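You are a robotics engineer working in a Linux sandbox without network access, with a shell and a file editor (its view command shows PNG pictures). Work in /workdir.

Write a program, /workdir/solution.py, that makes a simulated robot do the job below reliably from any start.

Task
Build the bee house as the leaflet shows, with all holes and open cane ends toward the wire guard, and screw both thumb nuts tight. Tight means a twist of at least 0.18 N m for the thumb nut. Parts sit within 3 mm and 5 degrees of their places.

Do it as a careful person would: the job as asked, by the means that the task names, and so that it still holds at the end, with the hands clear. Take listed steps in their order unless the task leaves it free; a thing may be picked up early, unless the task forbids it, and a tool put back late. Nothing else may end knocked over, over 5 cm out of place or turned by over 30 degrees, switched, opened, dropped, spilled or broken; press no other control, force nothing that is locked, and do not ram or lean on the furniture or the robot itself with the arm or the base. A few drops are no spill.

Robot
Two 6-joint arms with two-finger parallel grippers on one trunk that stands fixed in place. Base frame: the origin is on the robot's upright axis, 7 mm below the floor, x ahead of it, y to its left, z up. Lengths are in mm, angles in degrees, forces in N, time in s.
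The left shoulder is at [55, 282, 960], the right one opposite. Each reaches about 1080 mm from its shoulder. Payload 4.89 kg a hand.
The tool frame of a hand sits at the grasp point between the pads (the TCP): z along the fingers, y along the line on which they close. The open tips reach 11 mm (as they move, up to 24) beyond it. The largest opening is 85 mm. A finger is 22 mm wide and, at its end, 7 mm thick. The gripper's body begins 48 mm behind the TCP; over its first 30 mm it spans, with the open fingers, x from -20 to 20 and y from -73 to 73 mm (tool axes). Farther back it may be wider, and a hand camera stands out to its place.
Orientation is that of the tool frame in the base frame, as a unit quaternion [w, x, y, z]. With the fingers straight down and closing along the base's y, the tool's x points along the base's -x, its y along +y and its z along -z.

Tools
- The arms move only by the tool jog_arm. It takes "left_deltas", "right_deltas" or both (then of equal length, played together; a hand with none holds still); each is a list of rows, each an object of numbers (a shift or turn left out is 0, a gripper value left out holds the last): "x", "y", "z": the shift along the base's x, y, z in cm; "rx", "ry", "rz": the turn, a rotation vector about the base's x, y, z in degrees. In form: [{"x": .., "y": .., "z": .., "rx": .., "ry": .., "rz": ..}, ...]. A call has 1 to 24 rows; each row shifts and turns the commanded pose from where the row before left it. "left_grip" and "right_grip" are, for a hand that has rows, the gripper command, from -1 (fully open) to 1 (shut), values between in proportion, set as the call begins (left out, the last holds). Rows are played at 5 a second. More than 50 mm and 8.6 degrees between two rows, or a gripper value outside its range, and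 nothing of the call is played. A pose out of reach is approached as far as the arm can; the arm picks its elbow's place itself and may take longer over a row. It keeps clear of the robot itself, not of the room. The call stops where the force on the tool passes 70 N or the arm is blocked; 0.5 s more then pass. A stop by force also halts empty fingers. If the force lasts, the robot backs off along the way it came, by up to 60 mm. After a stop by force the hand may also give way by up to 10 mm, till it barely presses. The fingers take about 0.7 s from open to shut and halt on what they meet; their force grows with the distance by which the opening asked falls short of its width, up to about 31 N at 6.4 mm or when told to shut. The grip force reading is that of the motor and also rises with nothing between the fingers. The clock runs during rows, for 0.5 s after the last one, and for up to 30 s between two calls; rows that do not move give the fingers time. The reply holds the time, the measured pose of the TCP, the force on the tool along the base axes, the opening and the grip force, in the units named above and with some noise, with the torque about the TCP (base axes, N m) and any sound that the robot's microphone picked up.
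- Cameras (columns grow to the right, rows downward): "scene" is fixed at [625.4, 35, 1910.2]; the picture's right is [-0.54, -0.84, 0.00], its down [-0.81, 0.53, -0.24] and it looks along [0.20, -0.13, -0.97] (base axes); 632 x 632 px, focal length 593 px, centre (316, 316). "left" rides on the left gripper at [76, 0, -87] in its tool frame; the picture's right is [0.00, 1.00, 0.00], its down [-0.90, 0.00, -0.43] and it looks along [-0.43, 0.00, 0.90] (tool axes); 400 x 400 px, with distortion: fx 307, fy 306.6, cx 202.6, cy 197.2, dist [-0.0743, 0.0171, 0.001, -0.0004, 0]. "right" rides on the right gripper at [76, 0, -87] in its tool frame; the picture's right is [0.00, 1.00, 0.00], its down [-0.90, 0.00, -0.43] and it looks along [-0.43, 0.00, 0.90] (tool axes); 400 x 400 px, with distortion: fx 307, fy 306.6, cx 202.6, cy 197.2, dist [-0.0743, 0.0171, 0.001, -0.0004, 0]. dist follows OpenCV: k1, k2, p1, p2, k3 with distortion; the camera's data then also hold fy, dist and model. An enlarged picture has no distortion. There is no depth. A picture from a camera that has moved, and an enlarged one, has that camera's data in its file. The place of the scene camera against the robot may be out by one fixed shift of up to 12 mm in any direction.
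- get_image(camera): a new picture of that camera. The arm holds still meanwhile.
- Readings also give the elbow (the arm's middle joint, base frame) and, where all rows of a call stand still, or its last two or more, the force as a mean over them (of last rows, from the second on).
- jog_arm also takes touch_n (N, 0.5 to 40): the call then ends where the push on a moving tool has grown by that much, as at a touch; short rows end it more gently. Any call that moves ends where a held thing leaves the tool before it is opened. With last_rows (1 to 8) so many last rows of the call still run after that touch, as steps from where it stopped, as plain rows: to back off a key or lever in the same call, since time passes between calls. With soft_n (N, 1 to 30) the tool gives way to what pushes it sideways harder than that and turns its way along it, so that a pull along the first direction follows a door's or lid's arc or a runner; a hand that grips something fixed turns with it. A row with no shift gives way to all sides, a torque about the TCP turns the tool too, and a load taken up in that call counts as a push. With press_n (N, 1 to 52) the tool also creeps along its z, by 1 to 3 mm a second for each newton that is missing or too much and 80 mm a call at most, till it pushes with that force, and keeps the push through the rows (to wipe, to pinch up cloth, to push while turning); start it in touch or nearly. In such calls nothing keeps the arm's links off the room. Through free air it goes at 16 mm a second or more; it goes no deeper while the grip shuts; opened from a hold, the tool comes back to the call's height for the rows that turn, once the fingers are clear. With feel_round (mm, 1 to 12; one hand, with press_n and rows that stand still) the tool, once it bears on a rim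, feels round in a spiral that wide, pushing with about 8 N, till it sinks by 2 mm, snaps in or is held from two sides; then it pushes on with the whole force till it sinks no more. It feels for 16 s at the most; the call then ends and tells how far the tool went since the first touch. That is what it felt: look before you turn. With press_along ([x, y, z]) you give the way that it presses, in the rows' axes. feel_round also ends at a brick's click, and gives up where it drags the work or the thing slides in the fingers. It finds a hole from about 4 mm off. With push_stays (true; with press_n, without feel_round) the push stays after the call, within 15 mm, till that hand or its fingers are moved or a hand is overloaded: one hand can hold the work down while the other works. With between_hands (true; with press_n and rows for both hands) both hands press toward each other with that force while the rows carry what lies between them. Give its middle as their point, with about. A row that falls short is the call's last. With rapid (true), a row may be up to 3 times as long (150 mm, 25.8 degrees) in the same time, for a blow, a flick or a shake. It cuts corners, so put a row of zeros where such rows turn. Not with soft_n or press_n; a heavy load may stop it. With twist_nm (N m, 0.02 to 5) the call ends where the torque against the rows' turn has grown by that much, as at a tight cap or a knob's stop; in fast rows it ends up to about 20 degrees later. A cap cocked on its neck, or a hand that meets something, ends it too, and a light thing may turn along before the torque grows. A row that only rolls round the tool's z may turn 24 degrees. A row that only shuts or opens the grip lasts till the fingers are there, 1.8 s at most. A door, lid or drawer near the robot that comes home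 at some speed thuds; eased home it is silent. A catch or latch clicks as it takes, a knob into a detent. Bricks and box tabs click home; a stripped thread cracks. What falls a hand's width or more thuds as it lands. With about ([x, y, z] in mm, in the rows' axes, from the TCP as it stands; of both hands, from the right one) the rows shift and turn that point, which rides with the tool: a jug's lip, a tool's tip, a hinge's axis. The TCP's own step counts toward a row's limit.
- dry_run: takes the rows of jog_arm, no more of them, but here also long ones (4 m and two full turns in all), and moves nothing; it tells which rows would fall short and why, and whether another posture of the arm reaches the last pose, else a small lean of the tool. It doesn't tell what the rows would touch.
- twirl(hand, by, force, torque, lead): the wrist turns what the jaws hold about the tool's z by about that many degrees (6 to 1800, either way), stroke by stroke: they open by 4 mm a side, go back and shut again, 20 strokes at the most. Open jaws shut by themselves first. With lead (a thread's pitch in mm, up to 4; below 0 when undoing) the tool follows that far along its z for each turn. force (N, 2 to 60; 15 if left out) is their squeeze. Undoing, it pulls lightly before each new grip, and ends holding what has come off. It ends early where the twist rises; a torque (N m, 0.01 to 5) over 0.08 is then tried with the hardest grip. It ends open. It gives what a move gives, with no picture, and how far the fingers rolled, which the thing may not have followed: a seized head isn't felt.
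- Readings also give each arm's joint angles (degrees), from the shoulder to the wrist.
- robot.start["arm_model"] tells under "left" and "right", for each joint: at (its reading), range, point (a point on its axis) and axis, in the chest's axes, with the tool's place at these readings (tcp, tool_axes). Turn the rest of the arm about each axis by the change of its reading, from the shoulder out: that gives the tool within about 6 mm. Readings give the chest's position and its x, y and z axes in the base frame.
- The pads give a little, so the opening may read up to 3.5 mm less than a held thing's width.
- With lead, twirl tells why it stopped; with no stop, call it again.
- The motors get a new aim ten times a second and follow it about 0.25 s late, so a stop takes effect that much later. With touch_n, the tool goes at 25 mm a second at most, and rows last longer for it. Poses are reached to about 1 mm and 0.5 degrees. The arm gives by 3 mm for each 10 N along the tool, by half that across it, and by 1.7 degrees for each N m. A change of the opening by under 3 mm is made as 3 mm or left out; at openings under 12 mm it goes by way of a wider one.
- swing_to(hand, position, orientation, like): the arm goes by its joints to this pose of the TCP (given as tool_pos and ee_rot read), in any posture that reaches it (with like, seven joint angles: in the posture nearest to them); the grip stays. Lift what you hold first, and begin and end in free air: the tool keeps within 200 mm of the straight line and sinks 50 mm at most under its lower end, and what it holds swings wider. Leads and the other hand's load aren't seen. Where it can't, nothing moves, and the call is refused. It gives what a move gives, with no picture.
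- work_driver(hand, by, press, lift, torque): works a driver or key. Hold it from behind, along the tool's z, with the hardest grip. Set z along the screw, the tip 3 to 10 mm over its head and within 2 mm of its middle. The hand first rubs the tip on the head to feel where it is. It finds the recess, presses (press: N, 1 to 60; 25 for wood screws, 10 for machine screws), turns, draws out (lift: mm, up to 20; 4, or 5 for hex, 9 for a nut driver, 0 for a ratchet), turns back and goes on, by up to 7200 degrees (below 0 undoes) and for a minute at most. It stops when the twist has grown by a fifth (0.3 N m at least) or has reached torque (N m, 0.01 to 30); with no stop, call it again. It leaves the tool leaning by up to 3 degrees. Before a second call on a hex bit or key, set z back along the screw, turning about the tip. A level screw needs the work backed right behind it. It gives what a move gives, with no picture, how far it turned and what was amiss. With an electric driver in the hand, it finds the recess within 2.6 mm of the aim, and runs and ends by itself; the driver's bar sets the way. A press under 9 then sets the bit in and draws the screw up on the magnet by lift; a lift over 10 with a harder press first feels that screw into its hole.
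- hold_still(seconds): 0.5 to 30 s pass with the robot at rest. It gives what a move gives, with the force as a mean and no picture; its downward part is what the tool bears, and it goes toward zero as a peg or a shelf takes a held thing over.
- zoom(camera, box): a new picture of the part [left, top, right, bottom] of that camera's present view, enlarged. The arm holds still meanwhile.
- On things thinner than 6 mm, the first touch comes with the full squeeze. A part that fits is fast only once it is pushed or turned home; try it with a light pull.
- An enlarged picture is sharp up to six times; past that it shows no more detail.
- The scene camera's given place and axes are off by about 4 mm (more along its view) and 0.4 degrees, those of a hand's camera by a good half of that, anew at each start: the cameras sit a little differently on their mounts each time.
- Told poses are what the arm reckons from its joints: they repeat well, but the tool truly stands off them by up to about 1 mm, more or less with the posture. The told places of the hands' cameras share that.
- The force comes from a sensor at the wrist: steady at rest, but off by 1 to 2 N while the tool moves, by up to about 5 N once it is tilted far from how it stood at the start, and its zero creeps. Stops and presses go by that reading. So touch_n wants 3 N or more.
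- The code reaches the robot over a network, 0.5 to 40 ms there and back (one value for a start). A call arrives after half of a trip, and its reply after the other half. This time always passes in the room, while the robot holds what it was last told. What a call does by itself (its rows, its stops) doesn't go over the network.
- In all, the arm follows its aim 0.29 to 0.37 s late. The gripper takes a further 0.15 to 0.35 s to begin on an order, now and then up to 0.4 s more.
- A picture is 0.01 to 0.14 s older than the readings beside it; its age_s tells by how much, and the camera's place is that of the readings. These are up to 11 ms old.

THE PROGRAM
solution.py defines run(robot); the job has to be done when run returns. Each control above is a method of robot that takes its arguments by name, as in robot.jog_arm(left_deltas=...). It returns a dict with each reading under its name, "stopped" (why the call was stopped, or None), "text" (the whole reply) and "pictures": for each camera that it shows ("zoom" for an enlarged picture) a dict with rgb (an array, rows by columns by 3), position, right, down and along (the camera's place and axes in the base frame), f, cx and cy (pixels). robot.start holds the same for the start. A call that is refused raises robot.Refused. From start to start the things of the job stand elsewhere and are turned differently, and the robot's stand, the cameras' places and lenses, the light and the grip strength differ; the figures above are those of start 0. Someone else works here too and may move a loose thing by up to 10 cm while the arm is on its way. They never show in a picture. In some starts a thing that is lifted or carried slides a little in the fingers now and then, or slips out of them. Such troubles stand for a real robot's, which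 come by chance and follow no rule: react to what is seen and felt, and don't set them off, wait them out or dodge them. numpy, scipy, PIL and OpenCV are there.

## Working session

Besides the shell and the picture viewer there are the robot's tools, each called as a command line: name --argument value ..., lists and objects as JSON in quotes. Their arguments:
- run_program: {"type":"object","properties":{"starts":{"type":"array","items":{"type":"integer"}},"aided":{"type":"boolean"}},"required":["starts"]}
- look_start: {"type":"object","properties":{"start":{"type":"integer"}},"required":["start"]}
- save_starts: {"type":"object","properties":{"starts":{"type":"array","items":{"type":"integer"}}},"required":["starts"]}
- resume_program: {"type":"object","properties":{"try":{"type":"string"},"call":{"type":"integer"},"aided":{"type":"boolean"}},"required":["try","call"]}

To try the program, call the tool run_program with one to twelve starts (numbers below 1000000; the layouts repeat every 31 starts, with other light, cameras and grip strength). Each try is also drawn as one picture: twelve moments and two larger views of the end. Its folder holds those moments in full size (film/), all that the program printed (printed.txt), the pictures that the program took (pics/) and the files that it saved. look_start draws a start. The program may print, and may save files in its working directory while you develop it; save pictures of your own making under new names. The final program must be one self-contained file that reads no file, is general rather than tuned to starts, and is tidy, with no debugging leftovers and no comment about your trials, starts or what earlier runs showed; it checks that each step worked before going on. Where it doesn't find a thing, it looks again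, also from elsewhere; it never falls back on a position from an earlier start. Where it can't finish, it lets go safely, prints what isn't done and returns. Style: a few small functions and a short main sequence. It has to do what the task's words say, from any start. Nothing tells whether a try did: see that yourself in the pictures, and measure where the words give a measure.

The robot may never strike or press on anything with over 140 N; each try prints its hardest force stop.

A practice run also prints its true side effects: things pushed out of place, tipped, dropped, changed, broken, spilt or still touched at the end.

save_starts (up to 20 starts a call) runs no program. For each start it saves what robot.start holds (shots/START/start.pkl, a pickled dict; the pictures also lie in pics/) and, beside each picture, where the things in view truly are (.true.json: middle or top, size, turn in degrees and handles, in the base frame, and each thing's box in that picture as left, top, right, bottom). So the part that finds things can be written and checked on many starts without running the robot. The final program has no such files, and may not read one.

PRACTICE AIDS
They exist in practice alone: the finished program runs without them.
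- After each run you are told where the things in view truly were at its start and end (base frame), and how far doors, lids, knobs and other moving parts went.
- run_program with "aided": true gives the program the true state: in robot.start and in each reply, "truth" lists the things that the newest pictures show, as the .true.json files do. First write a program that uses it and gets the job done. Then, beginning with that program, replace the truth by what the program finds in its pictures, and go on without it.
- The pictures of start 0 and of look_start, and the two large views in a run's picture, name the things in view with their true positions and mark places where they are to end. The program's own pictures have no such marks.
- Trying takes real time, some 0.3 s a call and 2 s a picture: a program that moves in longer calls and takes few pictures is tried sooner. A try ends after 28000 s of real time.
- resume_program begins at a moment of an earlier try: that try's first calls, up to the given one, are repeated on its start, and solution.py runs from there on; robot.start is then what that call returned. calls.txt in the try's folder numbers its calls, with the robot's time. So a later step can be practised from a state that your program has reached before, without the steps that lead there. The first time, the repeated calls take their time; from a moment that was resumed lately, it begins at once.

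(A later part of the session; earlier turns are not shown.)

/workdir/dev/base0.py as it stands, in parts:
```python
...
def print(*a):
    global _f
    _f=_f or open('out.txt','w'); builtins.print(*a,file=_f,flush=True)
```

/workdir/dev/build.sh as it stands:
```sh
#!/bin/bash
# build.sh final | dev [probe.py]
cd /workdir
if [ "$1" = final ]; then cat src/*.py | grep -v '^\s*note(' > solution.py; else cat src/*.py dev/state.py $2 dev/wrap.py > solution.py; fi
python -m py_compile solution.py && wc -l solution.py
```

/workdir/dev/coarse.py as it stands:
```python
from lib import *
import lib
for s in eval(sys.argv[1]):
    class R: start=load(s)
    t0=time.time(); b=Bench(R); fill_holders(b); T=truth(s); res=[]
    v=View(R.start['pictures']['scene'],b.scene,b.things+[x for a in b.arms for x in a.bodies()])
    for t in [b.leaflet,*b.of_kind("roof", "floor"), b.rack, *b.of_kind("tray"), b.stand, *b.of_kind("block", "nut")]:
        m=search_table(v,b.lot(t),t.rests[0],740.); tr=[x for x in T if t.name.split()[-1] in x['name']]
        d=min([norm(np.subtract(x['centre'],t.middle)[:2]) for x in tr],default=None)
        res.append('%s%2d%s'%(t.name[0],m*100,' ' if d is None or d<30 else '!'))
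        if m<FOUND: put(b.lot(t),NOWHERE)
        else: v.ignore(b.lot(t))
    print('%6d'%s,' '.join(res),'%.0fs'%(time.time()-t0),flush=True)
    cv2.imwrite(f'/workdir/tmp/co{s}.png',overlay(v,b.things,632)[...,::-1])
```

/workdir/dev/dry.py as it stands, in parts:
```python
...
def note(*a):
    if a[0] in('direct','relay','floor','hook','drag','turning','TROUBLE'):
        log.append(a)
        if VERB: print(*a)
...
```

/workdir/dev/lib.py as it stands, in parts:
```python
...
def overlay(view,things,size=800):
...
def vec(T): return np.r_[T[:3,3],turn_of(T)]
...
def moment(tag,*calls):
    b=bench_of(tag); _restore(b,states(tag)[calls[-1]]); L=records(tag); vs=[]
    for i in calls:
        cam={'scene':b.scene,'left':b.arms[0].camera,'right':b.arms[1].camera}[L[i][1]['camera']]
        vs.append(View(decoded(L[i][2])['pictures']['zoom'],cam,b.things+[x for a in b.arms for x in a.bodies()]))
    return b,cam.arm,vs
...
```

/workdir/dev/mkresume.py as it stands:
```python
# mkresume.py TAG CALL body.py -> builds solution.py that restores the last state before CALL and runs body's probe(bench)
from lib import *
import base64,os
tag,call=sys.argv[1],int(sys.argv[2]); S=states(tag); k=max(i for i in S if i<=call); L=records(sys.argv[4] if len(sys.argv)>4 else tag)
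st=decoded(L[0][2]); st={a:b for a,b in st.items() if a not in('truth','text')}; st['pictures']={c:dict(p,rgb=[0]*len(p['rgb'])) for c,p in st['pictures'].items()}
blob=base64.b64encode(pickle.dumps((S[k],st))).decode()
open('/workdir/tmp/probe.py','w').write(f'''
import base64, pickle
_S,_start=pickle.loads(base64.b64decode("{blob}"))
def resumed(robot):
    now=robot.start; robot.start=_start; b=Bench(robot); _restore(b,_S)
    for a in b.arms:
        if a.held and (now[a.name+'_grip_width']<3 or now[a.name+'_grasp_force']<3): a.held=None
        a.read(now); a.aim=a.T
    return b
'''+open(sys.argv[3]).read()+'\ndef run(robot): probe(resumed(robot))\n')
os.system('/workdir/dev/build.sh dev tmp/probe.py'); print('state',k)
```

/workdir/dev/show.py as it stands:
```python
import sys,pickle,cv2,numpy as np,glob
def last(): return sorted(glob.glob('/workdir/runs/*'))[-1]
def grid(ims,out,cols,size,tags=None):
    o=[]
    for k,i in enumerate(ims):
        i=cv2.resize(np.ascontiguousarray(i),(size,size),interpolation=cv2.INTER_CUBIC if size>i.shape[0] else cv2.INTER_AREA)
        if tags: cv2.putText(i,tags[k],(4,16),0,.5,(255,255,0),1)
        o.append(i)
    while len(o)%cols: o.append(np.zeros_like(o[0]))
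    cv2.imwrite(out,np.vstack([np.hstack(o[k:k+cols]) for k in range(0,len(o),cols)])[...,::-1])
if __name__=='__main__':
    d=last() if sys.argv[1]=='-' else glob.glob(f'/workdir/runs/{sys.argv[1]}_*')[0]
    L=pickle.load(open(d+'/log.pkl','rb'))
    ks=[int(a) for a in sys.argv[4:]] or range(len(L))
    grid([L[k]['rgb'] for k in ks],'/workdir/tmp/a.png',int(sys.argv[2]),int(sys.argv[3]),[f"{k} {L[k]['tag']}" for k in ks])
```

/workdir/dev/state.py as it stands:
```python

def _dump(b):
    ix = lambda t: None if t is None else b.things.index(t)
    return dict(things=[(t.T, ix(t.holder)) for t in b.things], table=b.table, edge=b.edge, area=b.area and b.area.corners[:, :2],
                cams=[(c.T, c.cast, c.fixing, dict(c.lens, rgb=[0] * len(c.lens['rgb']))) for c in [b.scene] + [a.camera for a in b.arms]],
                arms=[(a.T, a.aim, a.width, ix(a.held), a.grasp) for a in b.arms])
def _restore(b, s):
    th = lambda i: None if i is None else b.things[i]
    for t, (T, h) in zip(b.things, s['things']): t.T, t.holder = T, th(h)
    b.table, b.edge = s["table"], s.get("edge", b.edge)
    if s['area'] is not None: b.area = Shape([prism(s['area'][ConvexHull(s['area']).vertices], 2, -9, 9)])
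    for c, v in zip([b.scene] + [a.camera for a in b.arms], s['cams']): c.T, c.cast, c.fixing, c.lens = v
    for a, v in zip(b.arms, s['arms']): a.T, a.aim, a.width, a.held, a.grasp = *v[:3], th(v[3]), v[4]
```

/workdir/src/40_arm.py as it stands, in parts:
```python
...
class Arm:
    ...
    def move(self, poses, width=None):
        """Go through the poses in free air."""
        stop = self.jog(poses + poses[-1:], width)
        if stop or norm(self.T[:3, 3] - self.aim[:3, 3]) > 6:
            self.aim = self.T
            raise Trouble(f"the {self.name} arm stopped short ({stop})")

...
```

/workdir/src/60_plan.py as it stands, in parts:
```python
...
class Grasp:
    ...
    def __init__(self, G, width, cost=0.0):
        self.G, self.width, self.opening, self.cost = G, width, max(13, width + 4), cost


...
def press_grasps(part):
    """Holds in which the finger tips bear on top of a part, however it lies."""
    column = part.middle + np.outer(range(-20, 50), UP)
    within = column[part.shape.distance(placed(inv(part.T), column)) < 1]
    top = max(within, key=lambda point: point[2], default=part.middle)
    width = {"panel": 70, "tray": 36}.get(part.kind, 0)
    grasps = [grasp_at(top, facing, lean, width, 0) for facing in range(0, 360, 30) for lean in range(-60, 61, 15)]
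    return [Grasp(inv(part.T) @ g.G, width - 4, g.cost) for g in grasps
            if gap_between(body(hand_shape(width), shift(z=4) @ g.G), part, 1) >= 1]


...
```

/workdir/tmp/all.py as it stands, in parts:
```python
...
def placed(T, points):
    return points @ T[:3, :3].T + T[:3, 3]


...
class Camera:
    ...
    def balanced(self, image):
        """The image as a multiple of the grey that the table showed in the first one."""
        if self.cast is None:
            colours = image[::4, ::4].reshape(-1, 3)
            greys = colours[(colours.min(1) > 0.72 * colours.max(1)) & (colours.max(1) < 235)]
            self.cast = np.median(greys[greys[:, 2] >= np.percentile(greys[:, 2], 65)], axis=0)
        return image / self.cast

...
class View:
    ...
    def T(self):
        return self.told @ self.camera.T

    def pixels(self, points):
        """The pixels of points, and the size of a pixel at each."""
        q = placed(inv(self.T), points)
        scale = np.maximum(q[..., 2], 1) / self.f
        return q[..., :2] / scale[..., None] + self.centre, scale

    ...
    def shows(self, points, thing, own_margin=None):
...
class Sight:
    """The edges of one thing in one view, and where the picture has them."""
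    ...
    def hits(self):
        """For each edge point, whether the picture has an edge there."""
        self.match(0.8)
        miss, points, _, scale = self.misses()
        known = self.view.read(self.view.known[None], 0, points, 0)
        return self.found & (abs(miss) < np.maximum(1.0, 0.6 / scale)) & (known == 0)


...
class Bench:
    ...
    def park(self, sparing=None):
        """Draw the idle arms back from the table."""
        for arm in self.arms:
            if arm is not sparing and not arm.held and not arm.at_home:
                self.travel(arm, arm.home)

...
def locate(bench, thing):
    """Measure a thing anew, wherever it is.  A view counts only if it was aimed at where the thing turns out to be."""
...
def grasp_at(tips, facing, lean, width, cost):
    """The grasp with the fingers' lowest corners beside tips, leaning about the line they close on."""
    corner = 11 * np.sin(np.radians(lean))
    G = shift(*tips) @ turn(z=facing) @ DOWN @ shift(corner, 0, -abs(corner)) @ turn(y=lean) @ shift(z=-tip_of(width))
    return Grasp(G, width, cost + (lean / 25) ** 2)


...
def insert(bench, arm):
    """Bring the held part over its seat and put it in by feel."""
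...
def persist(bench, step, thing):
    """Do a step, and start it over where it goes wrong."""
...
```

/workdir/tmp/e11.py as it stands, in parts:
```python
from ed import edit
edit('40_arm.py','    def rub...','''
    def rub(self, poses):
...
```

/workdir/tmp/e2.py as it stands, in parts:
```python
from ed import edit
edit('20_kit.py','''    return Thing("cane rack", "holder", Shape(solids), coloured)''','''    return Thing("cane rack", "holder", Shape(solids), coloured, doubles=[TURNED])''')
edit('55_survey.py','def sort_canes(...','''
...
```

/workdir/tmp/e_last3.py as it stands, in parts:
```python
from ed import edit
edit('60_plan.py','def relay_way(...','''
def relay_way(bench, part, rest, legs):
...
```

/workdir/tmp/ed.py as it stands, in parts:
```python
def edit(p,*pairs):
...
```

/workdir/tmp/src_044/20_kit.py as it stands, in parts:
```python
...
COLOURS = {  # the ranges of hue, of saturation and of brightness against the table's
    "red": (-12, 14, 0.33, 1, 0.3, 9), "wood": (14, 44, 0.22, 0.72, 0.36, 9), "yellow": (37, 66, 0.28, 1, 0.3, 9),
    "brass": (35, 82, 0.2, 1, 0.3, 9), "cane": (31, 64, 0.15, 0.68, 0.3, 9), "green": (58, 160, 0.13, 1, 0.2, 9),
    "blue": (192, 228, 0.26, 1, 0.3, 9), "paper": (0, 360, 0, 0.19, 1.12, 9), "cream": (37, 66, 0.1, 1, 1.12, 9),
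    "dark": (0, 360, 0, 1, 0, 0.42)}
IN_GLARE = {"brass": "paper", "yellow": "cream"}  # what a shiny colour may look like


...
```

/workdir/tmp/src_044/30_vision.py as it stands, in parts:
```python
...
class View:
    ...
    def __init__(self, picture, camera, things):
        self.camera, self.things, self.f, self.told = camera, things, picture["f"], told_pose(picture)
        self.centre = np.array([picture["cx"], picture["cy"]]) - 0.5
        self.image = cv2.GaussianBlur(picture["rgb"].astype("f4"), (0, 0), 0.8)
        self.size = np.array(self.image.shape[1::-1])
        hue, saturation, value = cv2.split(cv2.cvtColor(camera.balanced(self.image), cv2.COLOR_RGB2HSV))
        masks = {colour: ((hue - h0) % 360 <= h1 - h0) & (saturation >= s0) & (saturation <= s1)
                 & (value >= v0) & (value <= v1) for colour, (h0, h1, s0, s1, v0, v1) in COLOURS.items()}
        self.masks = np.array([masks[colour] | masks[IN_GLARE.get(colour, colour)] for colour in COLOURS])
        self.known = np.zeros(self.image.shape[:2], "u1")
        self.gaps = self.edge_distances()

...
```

```bash
cd /workdir/tmp; python - <<'E'
import sys; sys.path.insert(0,"/workdir/dev")
from lib import *
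for l in (-64,64): print(l, placed(grasp_at((0,0,15),0,l,0,0).G,np.array([76,0,-87.])))
E
```

```text
-64 [-123.38    0.      5.33]
64 [ 56.75   0.   141.94]
```

```bash
cd /workdir/tmp; python - <<'E'
from ed import edit
edit('60_plan.py','for lean in range(-60, 61, 15)]','for lean in range(-45, 61, 15)]')
E
cat > p_eave2.py <<'E'
def probe(bench):
    nut = bench.parts[-2]
    for p in bench.parts[:-2]: p.holder = bench.floor
    locate(bench, nut)
    persist(bench, install, nut)
    bench.park()
E
cd ../dev; python mkresume.py 045:251 35 ../tmp/p_eave2.py 033:251; head -3 ../runs/045_start251/calls.txt; sed -n 513,517p ../runs/045_start251/calls.txt
```

```text
2021 solution.py
state 35
1 4.7 s jog_arm
2 9.8 s jog_arm
3 9.8 s zoom
513 1259.4 s jog_arm
514 1260.7 s jog_arm
515 1260.8 s zoom
516 1274.0 s jog_arm
517 1279.8 s jog_arm
```

resume_program --try "045_start251" --call 515

```text
start 251: the program ran to its end; ended at 1557 s after 85 calls; force stops 0; side effects: none; picture: runs/046_start251/film.png
truly, at the start (base frame, mm): bee house floor middle [883.0, 127.0, 821.0], turned -177.0 degrees; nest tray middle [757.0, 327.0, 755.0], turned -74.0 degrees; drilled block middle [725.0, -173.0, 750.0], turned -85.0 degrees; drilled block middle [750.0, -313.0, 750.0], turned -119.0 degrees; nest tray middle [911.0, 370.0, 748.0], turned -75.0 degrees; thick bamboo cane middle [675.0, 123.0, 748.0], turned -81.0 degrees; thick bamboo cane middle [686.0, 58.0, 748.0], turned -81.0 degrees; thick bamboo cane middle [696.0, -7.0, 748.0], turned 99.0 degrees; thick bamboo cane middle [707.0, -76.0, 748.0], turned -81.0 degrees; nest tray middle [632.0, 297.0, 745.0], turned -78.0 degrees; thin bamboo cane middle [671.0, 153.0, 745.0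], turned -81.0 degrees; thin bamboo cane middle [681.0, 88.0, 745.0], turned 99.0 degrees; thin bamboo cane middle [691.0, 23.0, 745.0], turned -81.0 degrees; thin bamboo cane middle [702.0, -42.0, 745.0], turned -81.0 degrees; thin bamboo cane middle [712.0, -107.0, 745.0], turned -81.0 degrees; back panel middle [777.0, 572.0, 794.0], turned 1.0 degrees
truly, at the end (base frame, mm): bee house floor middle [882.0, 127.0, 821.0], turned -177.0 degrees; nest tray middle [882.0, 128.0, 779.0], turned -178.0 degrees; nest tray middle [881.0, 128.0, 816.0], turned -178.0 degrees; nest tray middle [881.0, 128.0, 843.0], turned -177.0 degrees; back panel middle [884.0, 70.0, 800.0], turned 3.0 degrees; bee house roof middle [882.0, 127.0, 877.0], turned -178.0 degrees; thumb nut middle [816.0, 32.0, 740.0], turned -120.0 degrees; thumb nut middle [960.0, -391.0, 740.0], turned -39.0 degrees; cane board middle [691.0, 24.0, 738.0], turned -81.0 degrees; leaflet middle [1150.0, 167.0, 865.0], turned -81.0 degrees; panel stand middle [777.0, 550.0, 743.0], turned -89.0 degrees
At the thumb nut: the thumb nut is not where it was.
At the thumb nut: the thumb nut is not where it was.
At the thumb nut: the thumb nut is not where it was.
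At the thumb nut: the thumb nut is not where it was.
At the thumb nut: the thumb nut is not where it was.
At the thumb nut: the thumb nut is not where it was.
ine 1984, in probe
    persist(bench, install, nut)
    ~~~~~~~^^^^^^^^^^^^^^^^^^^^^
  File "solution.py", line 1934, in persist
    raise Trouble(f"every attempt at the {thing.name} failed")
<run_path>.Trouble: every attempt at the thumb nut failed

real 418 s, cpu 83 s, calls 85
```

```bash
cd /workdir; cut -c1-200 $(ls -d runs/* | tail -1)/out.txt | head -60; cp tmp/solution_042.py solution.py
```

```text
[2 1265s] either [0.78 0.44 0.43 0.79]
[2 1265s] inspect thumb nut right 0.79 [815.28  33.01   0.29   0.04   0.2  168.37] True
[2 1265s] seated? thumb nut [  80.43   45.97 -165.42    0.06    0.07    0.  ]
[2 1265s] drag thumb nut right [ -60. -240.    0.    0.    0.    0.] 0.24379597054524613
[5 1282s] confirm thumb nut 0.04 [ 0.03 -0.54 -0.03  0.   -0.   -0.06] 0.4
[5 1282s] TROUBLE thumb nut the thumb nut is not where it was [815.29  33.03 740.41]
[13 1303s] either [0.88]
[13 1303s] inspect floor left 0.88 [ 881.1   127.81    0.53   -0.27    0.02 -177.57] True
[18 1319s] either [0.8  0.43 0.38 0.71]
[18 1319s] inspect thumb nut right 0.8 [815.35  32.86   0.29   0.05   0.19 161.  ] True
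[18 1319s] seated? thumb nut [  80.36   46.04 -165.42    0.07    0.05    0.  ]
[18 1319s] drag thumb nut right [ -60. -240.    0.    0.    0.    0.] 0.24467740677113928
[21 1336s] confirm thumb nut 0.04 [-0.19  0.03 -0.    0.    0.    0.04] 0.4
[21 1336s] TROUBLE thumb nut the thumb nut is not where it was [815.36  32.87 740.41]
[29 1359s] either [0.88]
[29 1359s] inspect floor left 0.88 [ 881.35  128.2     0.53   -0.27    0.02 -177.56] True
[34 1376s] either [0.8  0.43 0.42 0.8 ]
[34 1376s] inspect thumb nut right 0.8 [815.35  32.71   0.29   0.05   0.19 161.  ] True
[34 1376s] seated? thumb nut [  80.5    46.3  -165.42    0.07    0.05    0.  ]
[34 1376s] drag thumb nut right [ -60. -270.    0.    0.    0.    0.] 0.03040611473242431
[37 1393s] confirm thumb nut 0.04 [-0.   -0.14 -0.01  0.    0.    0.1 ] 0.4
[37 1393s] TROUBLE thumb nut the thumb nut is not where it was [815.36  32.73 740.41]
[45 1415s] either [0.88]
[45 1415s] inspect floor left 0.88 [ 881.12  127.81    0.53   -0.27    0.02 -177.55] True
[50 1431s] either [0.77 0.42 0.43 0.77]
[50 1431s] inspect thumb nut right 0.77 [815.27  32.64   0.29   0.05   0.19 164.41] True
[50 1431s] seated? thumb nut [  80.43   46.13 -165.42    0.08    0.05    0.  ]
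[50 1431s] drag thumb nut right [ -60. -270.    0.    0.    0.    0.] 0.03358966471184507
[53 1449s] confirm thumb nut 0.04 [ 0.16  0.12 -0.02  0.   -0.   -0.1 ] 0.4
[53 1449s] TROUBLE thumb nut the thumb nut is not where it was [815.28  32.66 740.41]
[61 1470s] either [0.88]
[61 1470s] inspect floor left 0.88 [ 881.18  127.81    0.53   -0.27    0.02 -177.55] True
[66 1486s] either [0.77 0.42 0.4  0.77]
[66 1486s] inspect thumb nut right 0.77 [815.18  32.72   0.29   0.05   0.18 159.56] True
[66 1486s] seated? thumb nut [  80.5    46.09 -165.42    0.07    0.05    0.  ]
[66 1486s] drag thumb nut right [ -60. -240.    0.    0.    0.    0.] 0.23767924632087442
[69 1503s] confirm thumb nut 0.04 [ 0.1  -0.06 -0.03  0.    0.    0.02] 0.4
[69 1503s] TROUBLE thumb nut the thumb nut is not where it was [815.18  32.73 740.41]
[77 1525s] either [0.87]
[77 1525s] inspect floor left 0.87 [ 881.35  127.74    0.53   -0.27    0.02 -177.55] True
[82 1541s] either [0.8  0.4  0.42 0.78]
[82 1541s] inspect thumb nut right 0.8 [815.52  33.01   0.29   0.05   0.19 161.81] True
[82 1541s] seated? thumb nut [  80.41   45.92 -165.42    0.07    0.05    0.  ]
[82 1541s] drag thumb nut right [ -60. -240.    0.    0.    0.    0.] 0.25143295300074064
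[85 1557s] confirm thumb nut 0.04 [-0.22 -0.38  0.    0.   -0.   -0.09] 0.4
[85 1557s] TROUBLE thumb nut the thumb nut is not where it was [815.53  33.02 740.41]
[85 1557s] Traceback (most recent call last):
  File "solution.py", line 2019, in run
    try: _run(_Rec(robot))
         ~~~~^^^^^^^^^^^^^
  File "solution.py", line 1987, in run
    def run(robot): probe(resumed(robot))
                    ~~~~~^^^^^^^^^^^^^^^^
  File "solution.py", line 1984, in probe
    persist(bench, install, nut)
    ~~~~~~~^^^^^^^^^^^^^^^^^^^^^
  File "solution.py", line 1934, in persist
    raise Trouble(f"every attempt at the {thing.name} failed")
<run_path>.Trouble: every attempt at the thumb nut failed
```

```bash
cd /workdir/tmp; cat > t2.py <<'E'
import sys; sys.path.insert(0,"/workdir/dev")
from lib import *
import lib
lib.bench_of=lambda tag,f=lib.bench_of: f('033:251')
ims=[]
for tag,c in (('046:251',5),('046:251',37),('045:251',39)):
    b,arm,vs=moment(tag,c); t=b.parts[-2]; v=vs[0]
    p=placed(t.T,t.spots); sh=v.shows(p,t,-.5); hsv=cv2.cvtColor(v.camera.balanced(v.image),cv2.COLOR_RGB2HSV)
    print(vec(arm.T),arm.T[2,:3],Sight(v,t).hits().mean(),[hsv[int(y),int(x)] for x,y in v.pixels(p[sh])[0]])
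    ims.append(overlay(v,[t],450))
tiles(ims,'/workdir/tmp/a.png',3,450,['']*3)
E
python t2.py
```

```text
[815.7  -17.9  792.9  -91.05 -90.45 -52.79] [ 0.87  0.   -0.5 ] 0.8421052631578947 [array([33.47,  0.85,  0.92], dtype=float32), array([33.05,  0.84,  0.97], dtype=float32), array([31.66,  0.86,  0.93], dtype=float32), array([32.42,  0.84,  0.95], dtype=float32), array([32.27,  0.86,  0.92], dtype=float32), array([32.37,  0.88,  0.86], dtype=float32), array([35.06,  0.85,  0.87], dtype=float32), array([33.4 ,  0.86,  0.85], dtype=float32)]
[815.2  -18.1  793.   -90.92 -90.78 -52.8 ] [ 0.87  0.01 -0.5 ] 0.8103448275862069 [array([33.07,  0.85,  1.04], dtype=float32), array([33.76,  0.83,  1.08], dtype=float32), array([31.57,  0.84,  1.06], dtype=float32), array([33.3 ,  0.83,  1.11], dtype=float32), array([31.69,  0.86,  1.02], dtype=float32), array([32.31,  0.87,  0.99], dtype=float32), array([34.39,  0.84,  0.99], dtype=float32), array([33.78,  0.86,  0.96], dtype=float32)]
[815.1  -17.2  792.6  -91.11  91.11  52.23] [-0.86  0.   -0.51] 0.8552631578947368 [array([30.08,  0.67,  0.9 ], dtype=float32), array([29.71,  0.67,  0.89], dtype=float32), array([29.43,  0.69,  0.85], dtype=float32), array([29.44,  0.68,  0.84], dtype=float32), array([29.04,  0.68,  0.84], dtype=float32), array([29.42,  0.68,  0.85], dtype=float32), array([30.08,  0.65,  0.83], dtype=float32), array([30.44,  0.64,  0.87], dtype=float32)]
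```

View /workdir/tmp/a.png

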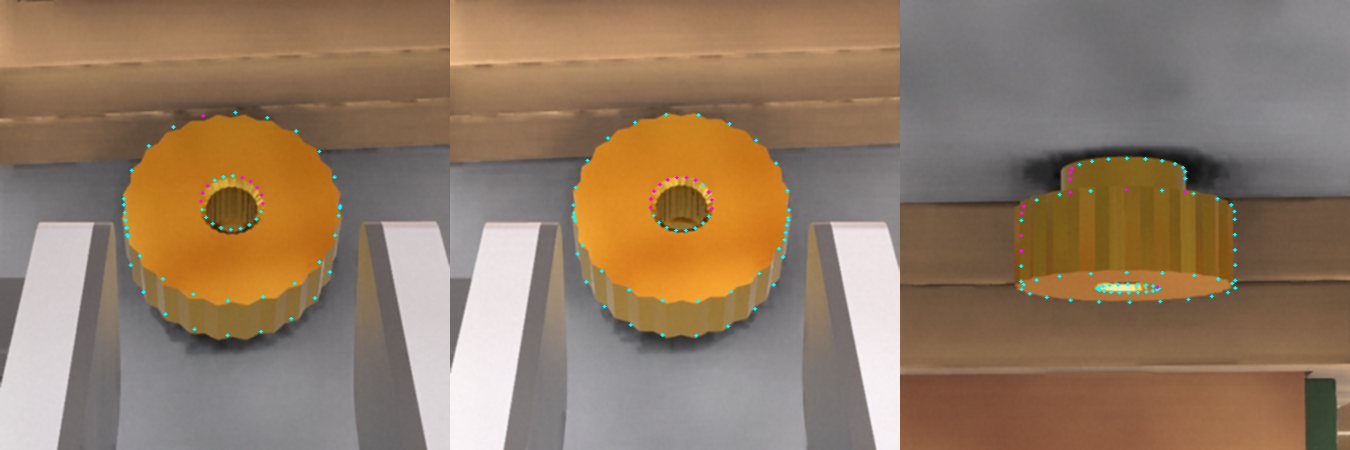

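```bash
cd /workdir/tmp; python - <<'E'
from ed import edit
edit('20_kit.py','''    "dark": (0, 360, 0, 1, 0, 0.42)}
IN_GLARE = {"brass": "paper", "yellow": "cream"}  # what a shiny colour may look like
''','''    "dark": (0, 360, 0, 1, 0, 0.42), "amber": (14, 37, 0.72, 1, 0.5, 9)}
SHEENS = {"brass": ["paper", "amber"], "yellow": ["cream"]}  # what a shiny colour may also look like
''')
edit('30_vision.py','''        self.masks = np.array([masks[colour] | masks[IN_GLARE.get(colour, colour)] for colour in COLOURS])
''','''        self.masks = np.array([np.any([masks[look] for look in [c, *SHEENS.get(c, [])]], axis=0) for c in COLOURS])
''')
edit('60_plan.py','G, width, max(13, width + 4), cost','G, width, width + 4, cost','{"panel": 70, "tray": 36}.get(part.kind, 0)','{"panel": 70, "tray": 36}.get(part.kind, 1)')
E
cd ../dev; python mkresume.py 045:251 35 ../tmp/p_eave2.py 033:251
```

```text
2021 solution.py
state 35
```

resume_program --try "045_start251" --call 515

```text
start 251: the program ran to its end; ended at 1419 s after 54 calls; force stops 0; side effects: none; picture: runs/047_start251/film.png
truly, at the start (base frame, mm): bee house floor middle [883.0, 127.0, 821.0], turned -177.0 degrees; nest tray middle [757.0, 327.0, 755.0], turned -74.0 degrees; drilled block middle [725.0, -173.0, 750.0], turned -85.0 degrees; drilled block middle [750.0, -313.0, 750.0], turned -119.0 degrees; nest tray middle [911.0, 370.0, 748.0], turned -75.0 degrees; thick bamboo cane middle [675.0, 123.0, 748.0], turned -81.0 degrees; thick bamboo cane middle [686.0, 58.0, 748.0], turned -81.0 degrees; thick bamboo cane middle [696.0, -7.0, 748.0], turned 99.0 degrees; thick bamboo cane middle [707.0, -76.0, 748.0], turned -81.0 degrees; nest tray middle [632.0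, 297.0, 745.0], turned -78.0 degrees; thin bamboo cane middle [671.0, 153.0, 745.0], turned -81.0 degrees; thin bamboo cane middle [681.0, 88.0, 745.0], turned 99.0 degrees; thin bamboo cane middle [691.0, 23.0, 745.0], turned -81.0 degrees; thin bamboo cane middle [702.0, -42.0, 745.0], turned -81.0 degrees; thin bamboo cane middle [712.0, -107.0, 745.0], turned -81.0 degrees; back panel middle [777.0, 572.0, 794.0], turned 1.0 degrees
truly, at the end (base frame, mm): bee house floor middle [882.0, 127.0, 821.0], turned -177.0 degrees; nest tray middle [882.0, 128.0, 779.0], turned -178.0 degrees; bee house roof middle [882.0, 127.0, 877.0], turned -178.0 degrees; thumb nut middle [973.0, 131.0, 911.0], turned -129.0 degrees; thumb nut middle [960.0, -391.0, 740.0], turned -39.0 degrees; panel stand middle [777.0, 550.0, 743.0], turned -89.0 degrees
At the thumb nut: something slipped out of the left hand.
real 234 s, cpu 31 s, calls 54
```

```bash
cd /workdir; cut -c1-200 $(ls -d runs/* | tail -1)/out.txt | head -40; cp tmp/solution_042.py solution.py
```

```text
[2 1265s] either [0.78 0.44 0.42 0.78]
[2 1265s] inspect thumb nut right 0.78 [815.45  32.98   0.29   0.04   0.2  171.73] True
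[2 1265s] seated? thumb nut [  80.35   45.99 -165.42    0.07    0.07    0.  ]
[2 1265s] drag thumb nut right [ -60. -240.    0.    0.    0.    0.] 0.2486691620068844
[5 1284s] confirm thumb nut 0.46 [ 0.06 -0.46 -0.06  0.    0.    0.06] 0.4
[6 1286s] settled 0 [-0.02  0.34 -0.65 -0.26  0.09  0.55]
[7 1288s] lowered 24 left -0.5 [ 0.4 -0.6 -2.7] [0.37 0.09 0.06]
[12 1304s] either [0.8  0.44 0.41 0.8 ]
[12 1304s] inspect thumb nut right 0.8 [ 756.75 -205.54    0.23    0.03    0.2   174.92] True
[12 1304s] direct thumb nut left 1.4 [  5.07  -1.36  29.82  34.36  -4.52 161.66]
[17 1322s] confirm thumb nut 0.75 [ 0.22 -0.17 -0.    0.   -0.    0.02] 0.4
[19 1326s] settled 1 [-0.19  0.08  0.3   0.    0.05  0.04]
[20 1328s] lowered 24 left 0.0 [ 1.3 -1.1  0.9] [0.12 0.28 0.  ]
[21 1330s] gripped 27.7 [ 1.5 -0.8  1.1] [0.12 0.27 0.  ]
[22 1332s] TROUBLE thumb nut something slipped out of the left hand [ 757.22 -205.57  771.85]
[27 1343s] either [0.87]
[27 1343s] inspect floor left 0.87 [ 881.73  127.36    0.53   -0.27    0.02 -177.56] True
[30 1352s] FIND thumb nut scene 0.78 [ 752 -206    0    0    0   55] 0.78 [ 753 -207   -1   -3    1  144] 0.74 [ 752 -206    0   -1    0   55] 0.39 [ 753 -207   15  -83  160    0]
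[34 1365s] either [0.87 0.   0.   0.81]
[34 1365s] inspect thumb nut right 0.87 [ 752.26 -206.37   -0.33   -0.43   -0.13   54.8 ] True
[34 1365s] seated? thumb nut [ 117.27  163.96 -166.19    0.15    0.24    0.  ]
[34 1365s] direct thumb nut left 1.4 [  4.55  -2.63  29.82  31.28  -8.38 147.15]
[39 1387s] confirm thumb nut 0.79 [-0.02 -0.34  0.07  0.    0.    0.07] 0.4
[40 1390s] settled 0 [-0.4  -0.43 -0.12 -0.06  0.07  0.1 ]
[41 1392s] lowered 24 left 0.0 [ 1.  -0.9  1.1] [0.09 0.27 0.03]
[42 1394s] gripped 27.4 [ 0.9 -0.9  1. ] [0.09 0.27 0.03]
[45 1402s] recheck thumb nut 0.74 0.74 [ 0.85 -0.35  0.48 -0.17 -0.71 -0.  ]
[46 1402s] confirm floor 0.83 [-0.33 -0.38 -0.68  0.08  0.01  0.06] 0.4
[47 1405s] settled 0 [ 0.27 -0.24  0.03  0.14  0.05 -0.16]
[48 1407s] lowered 11.999999999999995 left 1.7 [ 0.6 -0.6  1.4] [0.07 0.2  0.05]
[52 1411s] seated? thumb nut [ 0.25 -0.29  0.    0.    0.    0.  ]
```

```bash
cd /workdir/tmp; python - <<'E'
from ed import edit
edit('40_arm.py','''stopped short ({stop})")''','''stopped short ({stop or 'out of reach'})")''')
E
cd ../dev; export OMP_NUM_THREADS=1 OPENBLAS_NUM_THREADS=1
(python dry.py "[(k,730+k*7%20,0,0,0) for k in range(0,31,2)]" > ../tmp/dra.txt 2>&1) &
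python dry.py "[(k,730+k*7%20,0,0,0) for k in range(1,31,2)]" > ../tmp/drb.txt 2>&1; python coarse.py "range(100,112)" > ../tmp/co.txt 2>&1; wait; sort -t'(' -k2 -n ../tmp/dra.txt ../tmp/drb.txt; cat ../tmp/co.txt
```

```text
Still running in the background as job /tmp/bash_jobs.1000/2d531a913d04 (pid 17714).
```

```bash
cd /workdir/tmp; sort -t'(' -k2 -n dra.txt drb.txt; cat co.txt
```

```text
(0, 730, 0, 0, 0) ok floor [-11. -22.  24.] near 30  ['relay yellow tray', 'relay thin cane'] 66s
(1, 737, 0, 0, 0) ok floor [-22.  22. -24.] near 30  ['relay yellow tray', 'relay thin cane'] 64s
(2, 744, 0, 0, 0) ok floor [0. 0. 0.] near 30  ['relay back panel'] 65s
(3, 731, 0, 0, 0) ok floor [0. 0. 0.] near 30  [] 66s
(4, 738, 0, 0, 0) ok floor [-22.   0.   0.] near 30  ['relay wire guard', 'relay back panel', 'hook 80.0'] 77s
(5, 745, 0, 0, 0) ok floor [-33.   0.  12.] near 30  ['relay thin cane'] 61s
(6, 732, 0, 0, 0) ok floor [0. 0. 0.] near 30  ['relay yellow tray', 'relay back panel'] 78s
(7, 739, 0, 0, 0) ok floor [-44.   0.   0.] near 30  [] 68s
(8, 746, 0, 0, 0) ok floor [-11.   0.  12.] near 30  ['hook 50.0', 'relay roof'] 67s
(9, 733, 0, 0, 0) ok floor [0. 0. 0.] near 30  ['relay thick cane', 'hook 95.0', 'relay roof'] 61s
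(10, 740, 0, 0, 0) ok floor [0. 0. 0.] near 30  ['relay drilled block', 'relay thick cane', 'relay thin cane', 'hook 35.0', 'relay roof'] 69s
(11, 747, 0, 0, 0) ok floor [0. 0. 0.] near 30  ['relay yellow tray', 'relay thin cane'] 68s
(12, 734, 0, 0, 0) ok floor [-33.  22.   0.] near 30  [] 69s
(13, 741, 0, 0, 0) ok floor [-33.   0. -12.] near 30  ['relay back panel'] 66s
(14, 748, 0, 0, 0) ok floor [0. 0. 0.] near 30  ['relay yellow tray', 'relay thin cane'] 74s
(15, 735, 0, 0, 0) ok floor [-22.   0.   0.] near 30  ['relay drilled block', 'hook 70.0'] 64s
(16, 742, 0, 0, 0) ok floor [0. 0. 0.] near 30  ['relay wire guard', 'relay back panel'] 81s
(17, 749, 0, 0, 0) ok floor [-33.   0.  12.] near 30  ['relay drilled block', 'relay thumb nut'] 71s
(18, 736, 0, 0, 0) ok floor [0. 0. 0.] near 30  ['relay back panel'] 80s
(19, 743, 0, 0, 0) ok floor [0. 0. 0.] near 30  ['relay back panel'] 69s
(20, 730, 0, 0, 0) ok floor [0. 0. 0.] near 30  ['relay wire guard', 'relay back panel'] 90s
(21, 737, 0, 0, 0) ok floor [0. 0. 0.] near 30  ['relay thin cane'] 87s
(22, 744, 0, 0, 0) ok floor [-33.   0.   0.] near 30  ['relay back panel'] 68s
(23, 731, 0, 0, 0) ok floor [-44.   0. -24.] near 30  ['relay wire guard', 'relay back panel'] 70s
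(24, 738, 0, 0, 0) ok floor [0. 0. 0.] near 30  ['relay back panel'] 69s
(25, 745, 0, 0, 0) ok floor [0. 0. 0.] near 30  ['relay wire guard', 'relay back panel'] 76s
(26, 732, 0, 0, 0) ok floor [-11.   0.  12.] near 30  ['relay thin cane'] 72s
(27, 739, 0, 0, 0) ok floor [0. 0. 0.] near 30  [] 70s
(28, 746, 0, 0, 0) ok floor [0. 0. 0.] near 30  ['relay back panel'] 66s
(29, 733, 0, 0, 0) ok floor [-33. -22. -12.] near 30  ['relay thin cane', 'relay back panel', 'hook 25.0'] 67s
(30, 740, 0, 0, 0) ok floor [0. 0. 0.] near 30  ['relay back panel'] 76s
   100 l96  r16  f91  c62  g76  y81  b76  p80  d81  d34! t28  t28  52s
   101 l74  r94  f85  c63  g74  y84  b79  p80  d73  d66  t83  t81  71s
   102 l54  r82  f87  c61  g76  y82  b83  p79  d92  d76  t79  t75  45s
   103 l52  r82  f90  c62  g78  y83  b85  p82  d78  d64  t83  t78  43s
```

```bash
cd /workdir; cat tmp/co.txt; pgrep -af "coarse|dry" ; dev/build.sh final; python dev/unused.py; awk 'length>120' solution.py; grep -n "note\|truth\|IN_GLARE" solution.py; diff tmp/solution_042.py solution.py | grep -c '^[<>]'
```

```text
   100 l96  r16  f91  c62  g76  y81  b76  p80  d81  d34! t28  t28  52s
   101 l74  r94  f85  c63  g74  y84  b79  p80  d73  d66  t83  t81  71s
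   102 l54  r82  f87  c61  g76  y82  b83  p79  d92  d76  t79  t75  45s
   103 l52  r82  f90  c62  g78  y83  b85  p82  d78  d64  t83  t78  43s
   104 l63  r89  f79  c56  g87  y78  b80  p12  d86  d77  t78  t67  29s
   105 l61  r91  f91  c62  g73  y81  b88  p86  d82  d82  t72  t64  31s
   106 l52  r91  f86  c52  g29! y79  b45! p18  d85  d77  t76  t72  31s
   107 l70  r83  f93  c55  g73  y88  b48  p70  d87  d51! t59  t25  32s
1930 solution.py
unused run
long fit 24
78
```

View /workdir/tmp/co100.png

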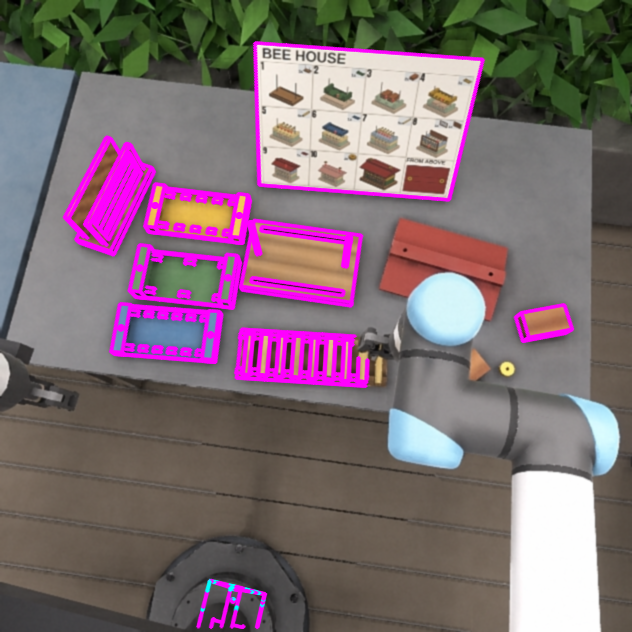

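```bash
cd /workdir; pkill -f coarse.py; dev/build.sh final; cp solution.py tmp/solution_048.py; rm -rf tmp/src_048; cp -r src tmp/src_048; grep -c "note(\|pickle" solution.py
```

```text
1930 solution.py
0
```

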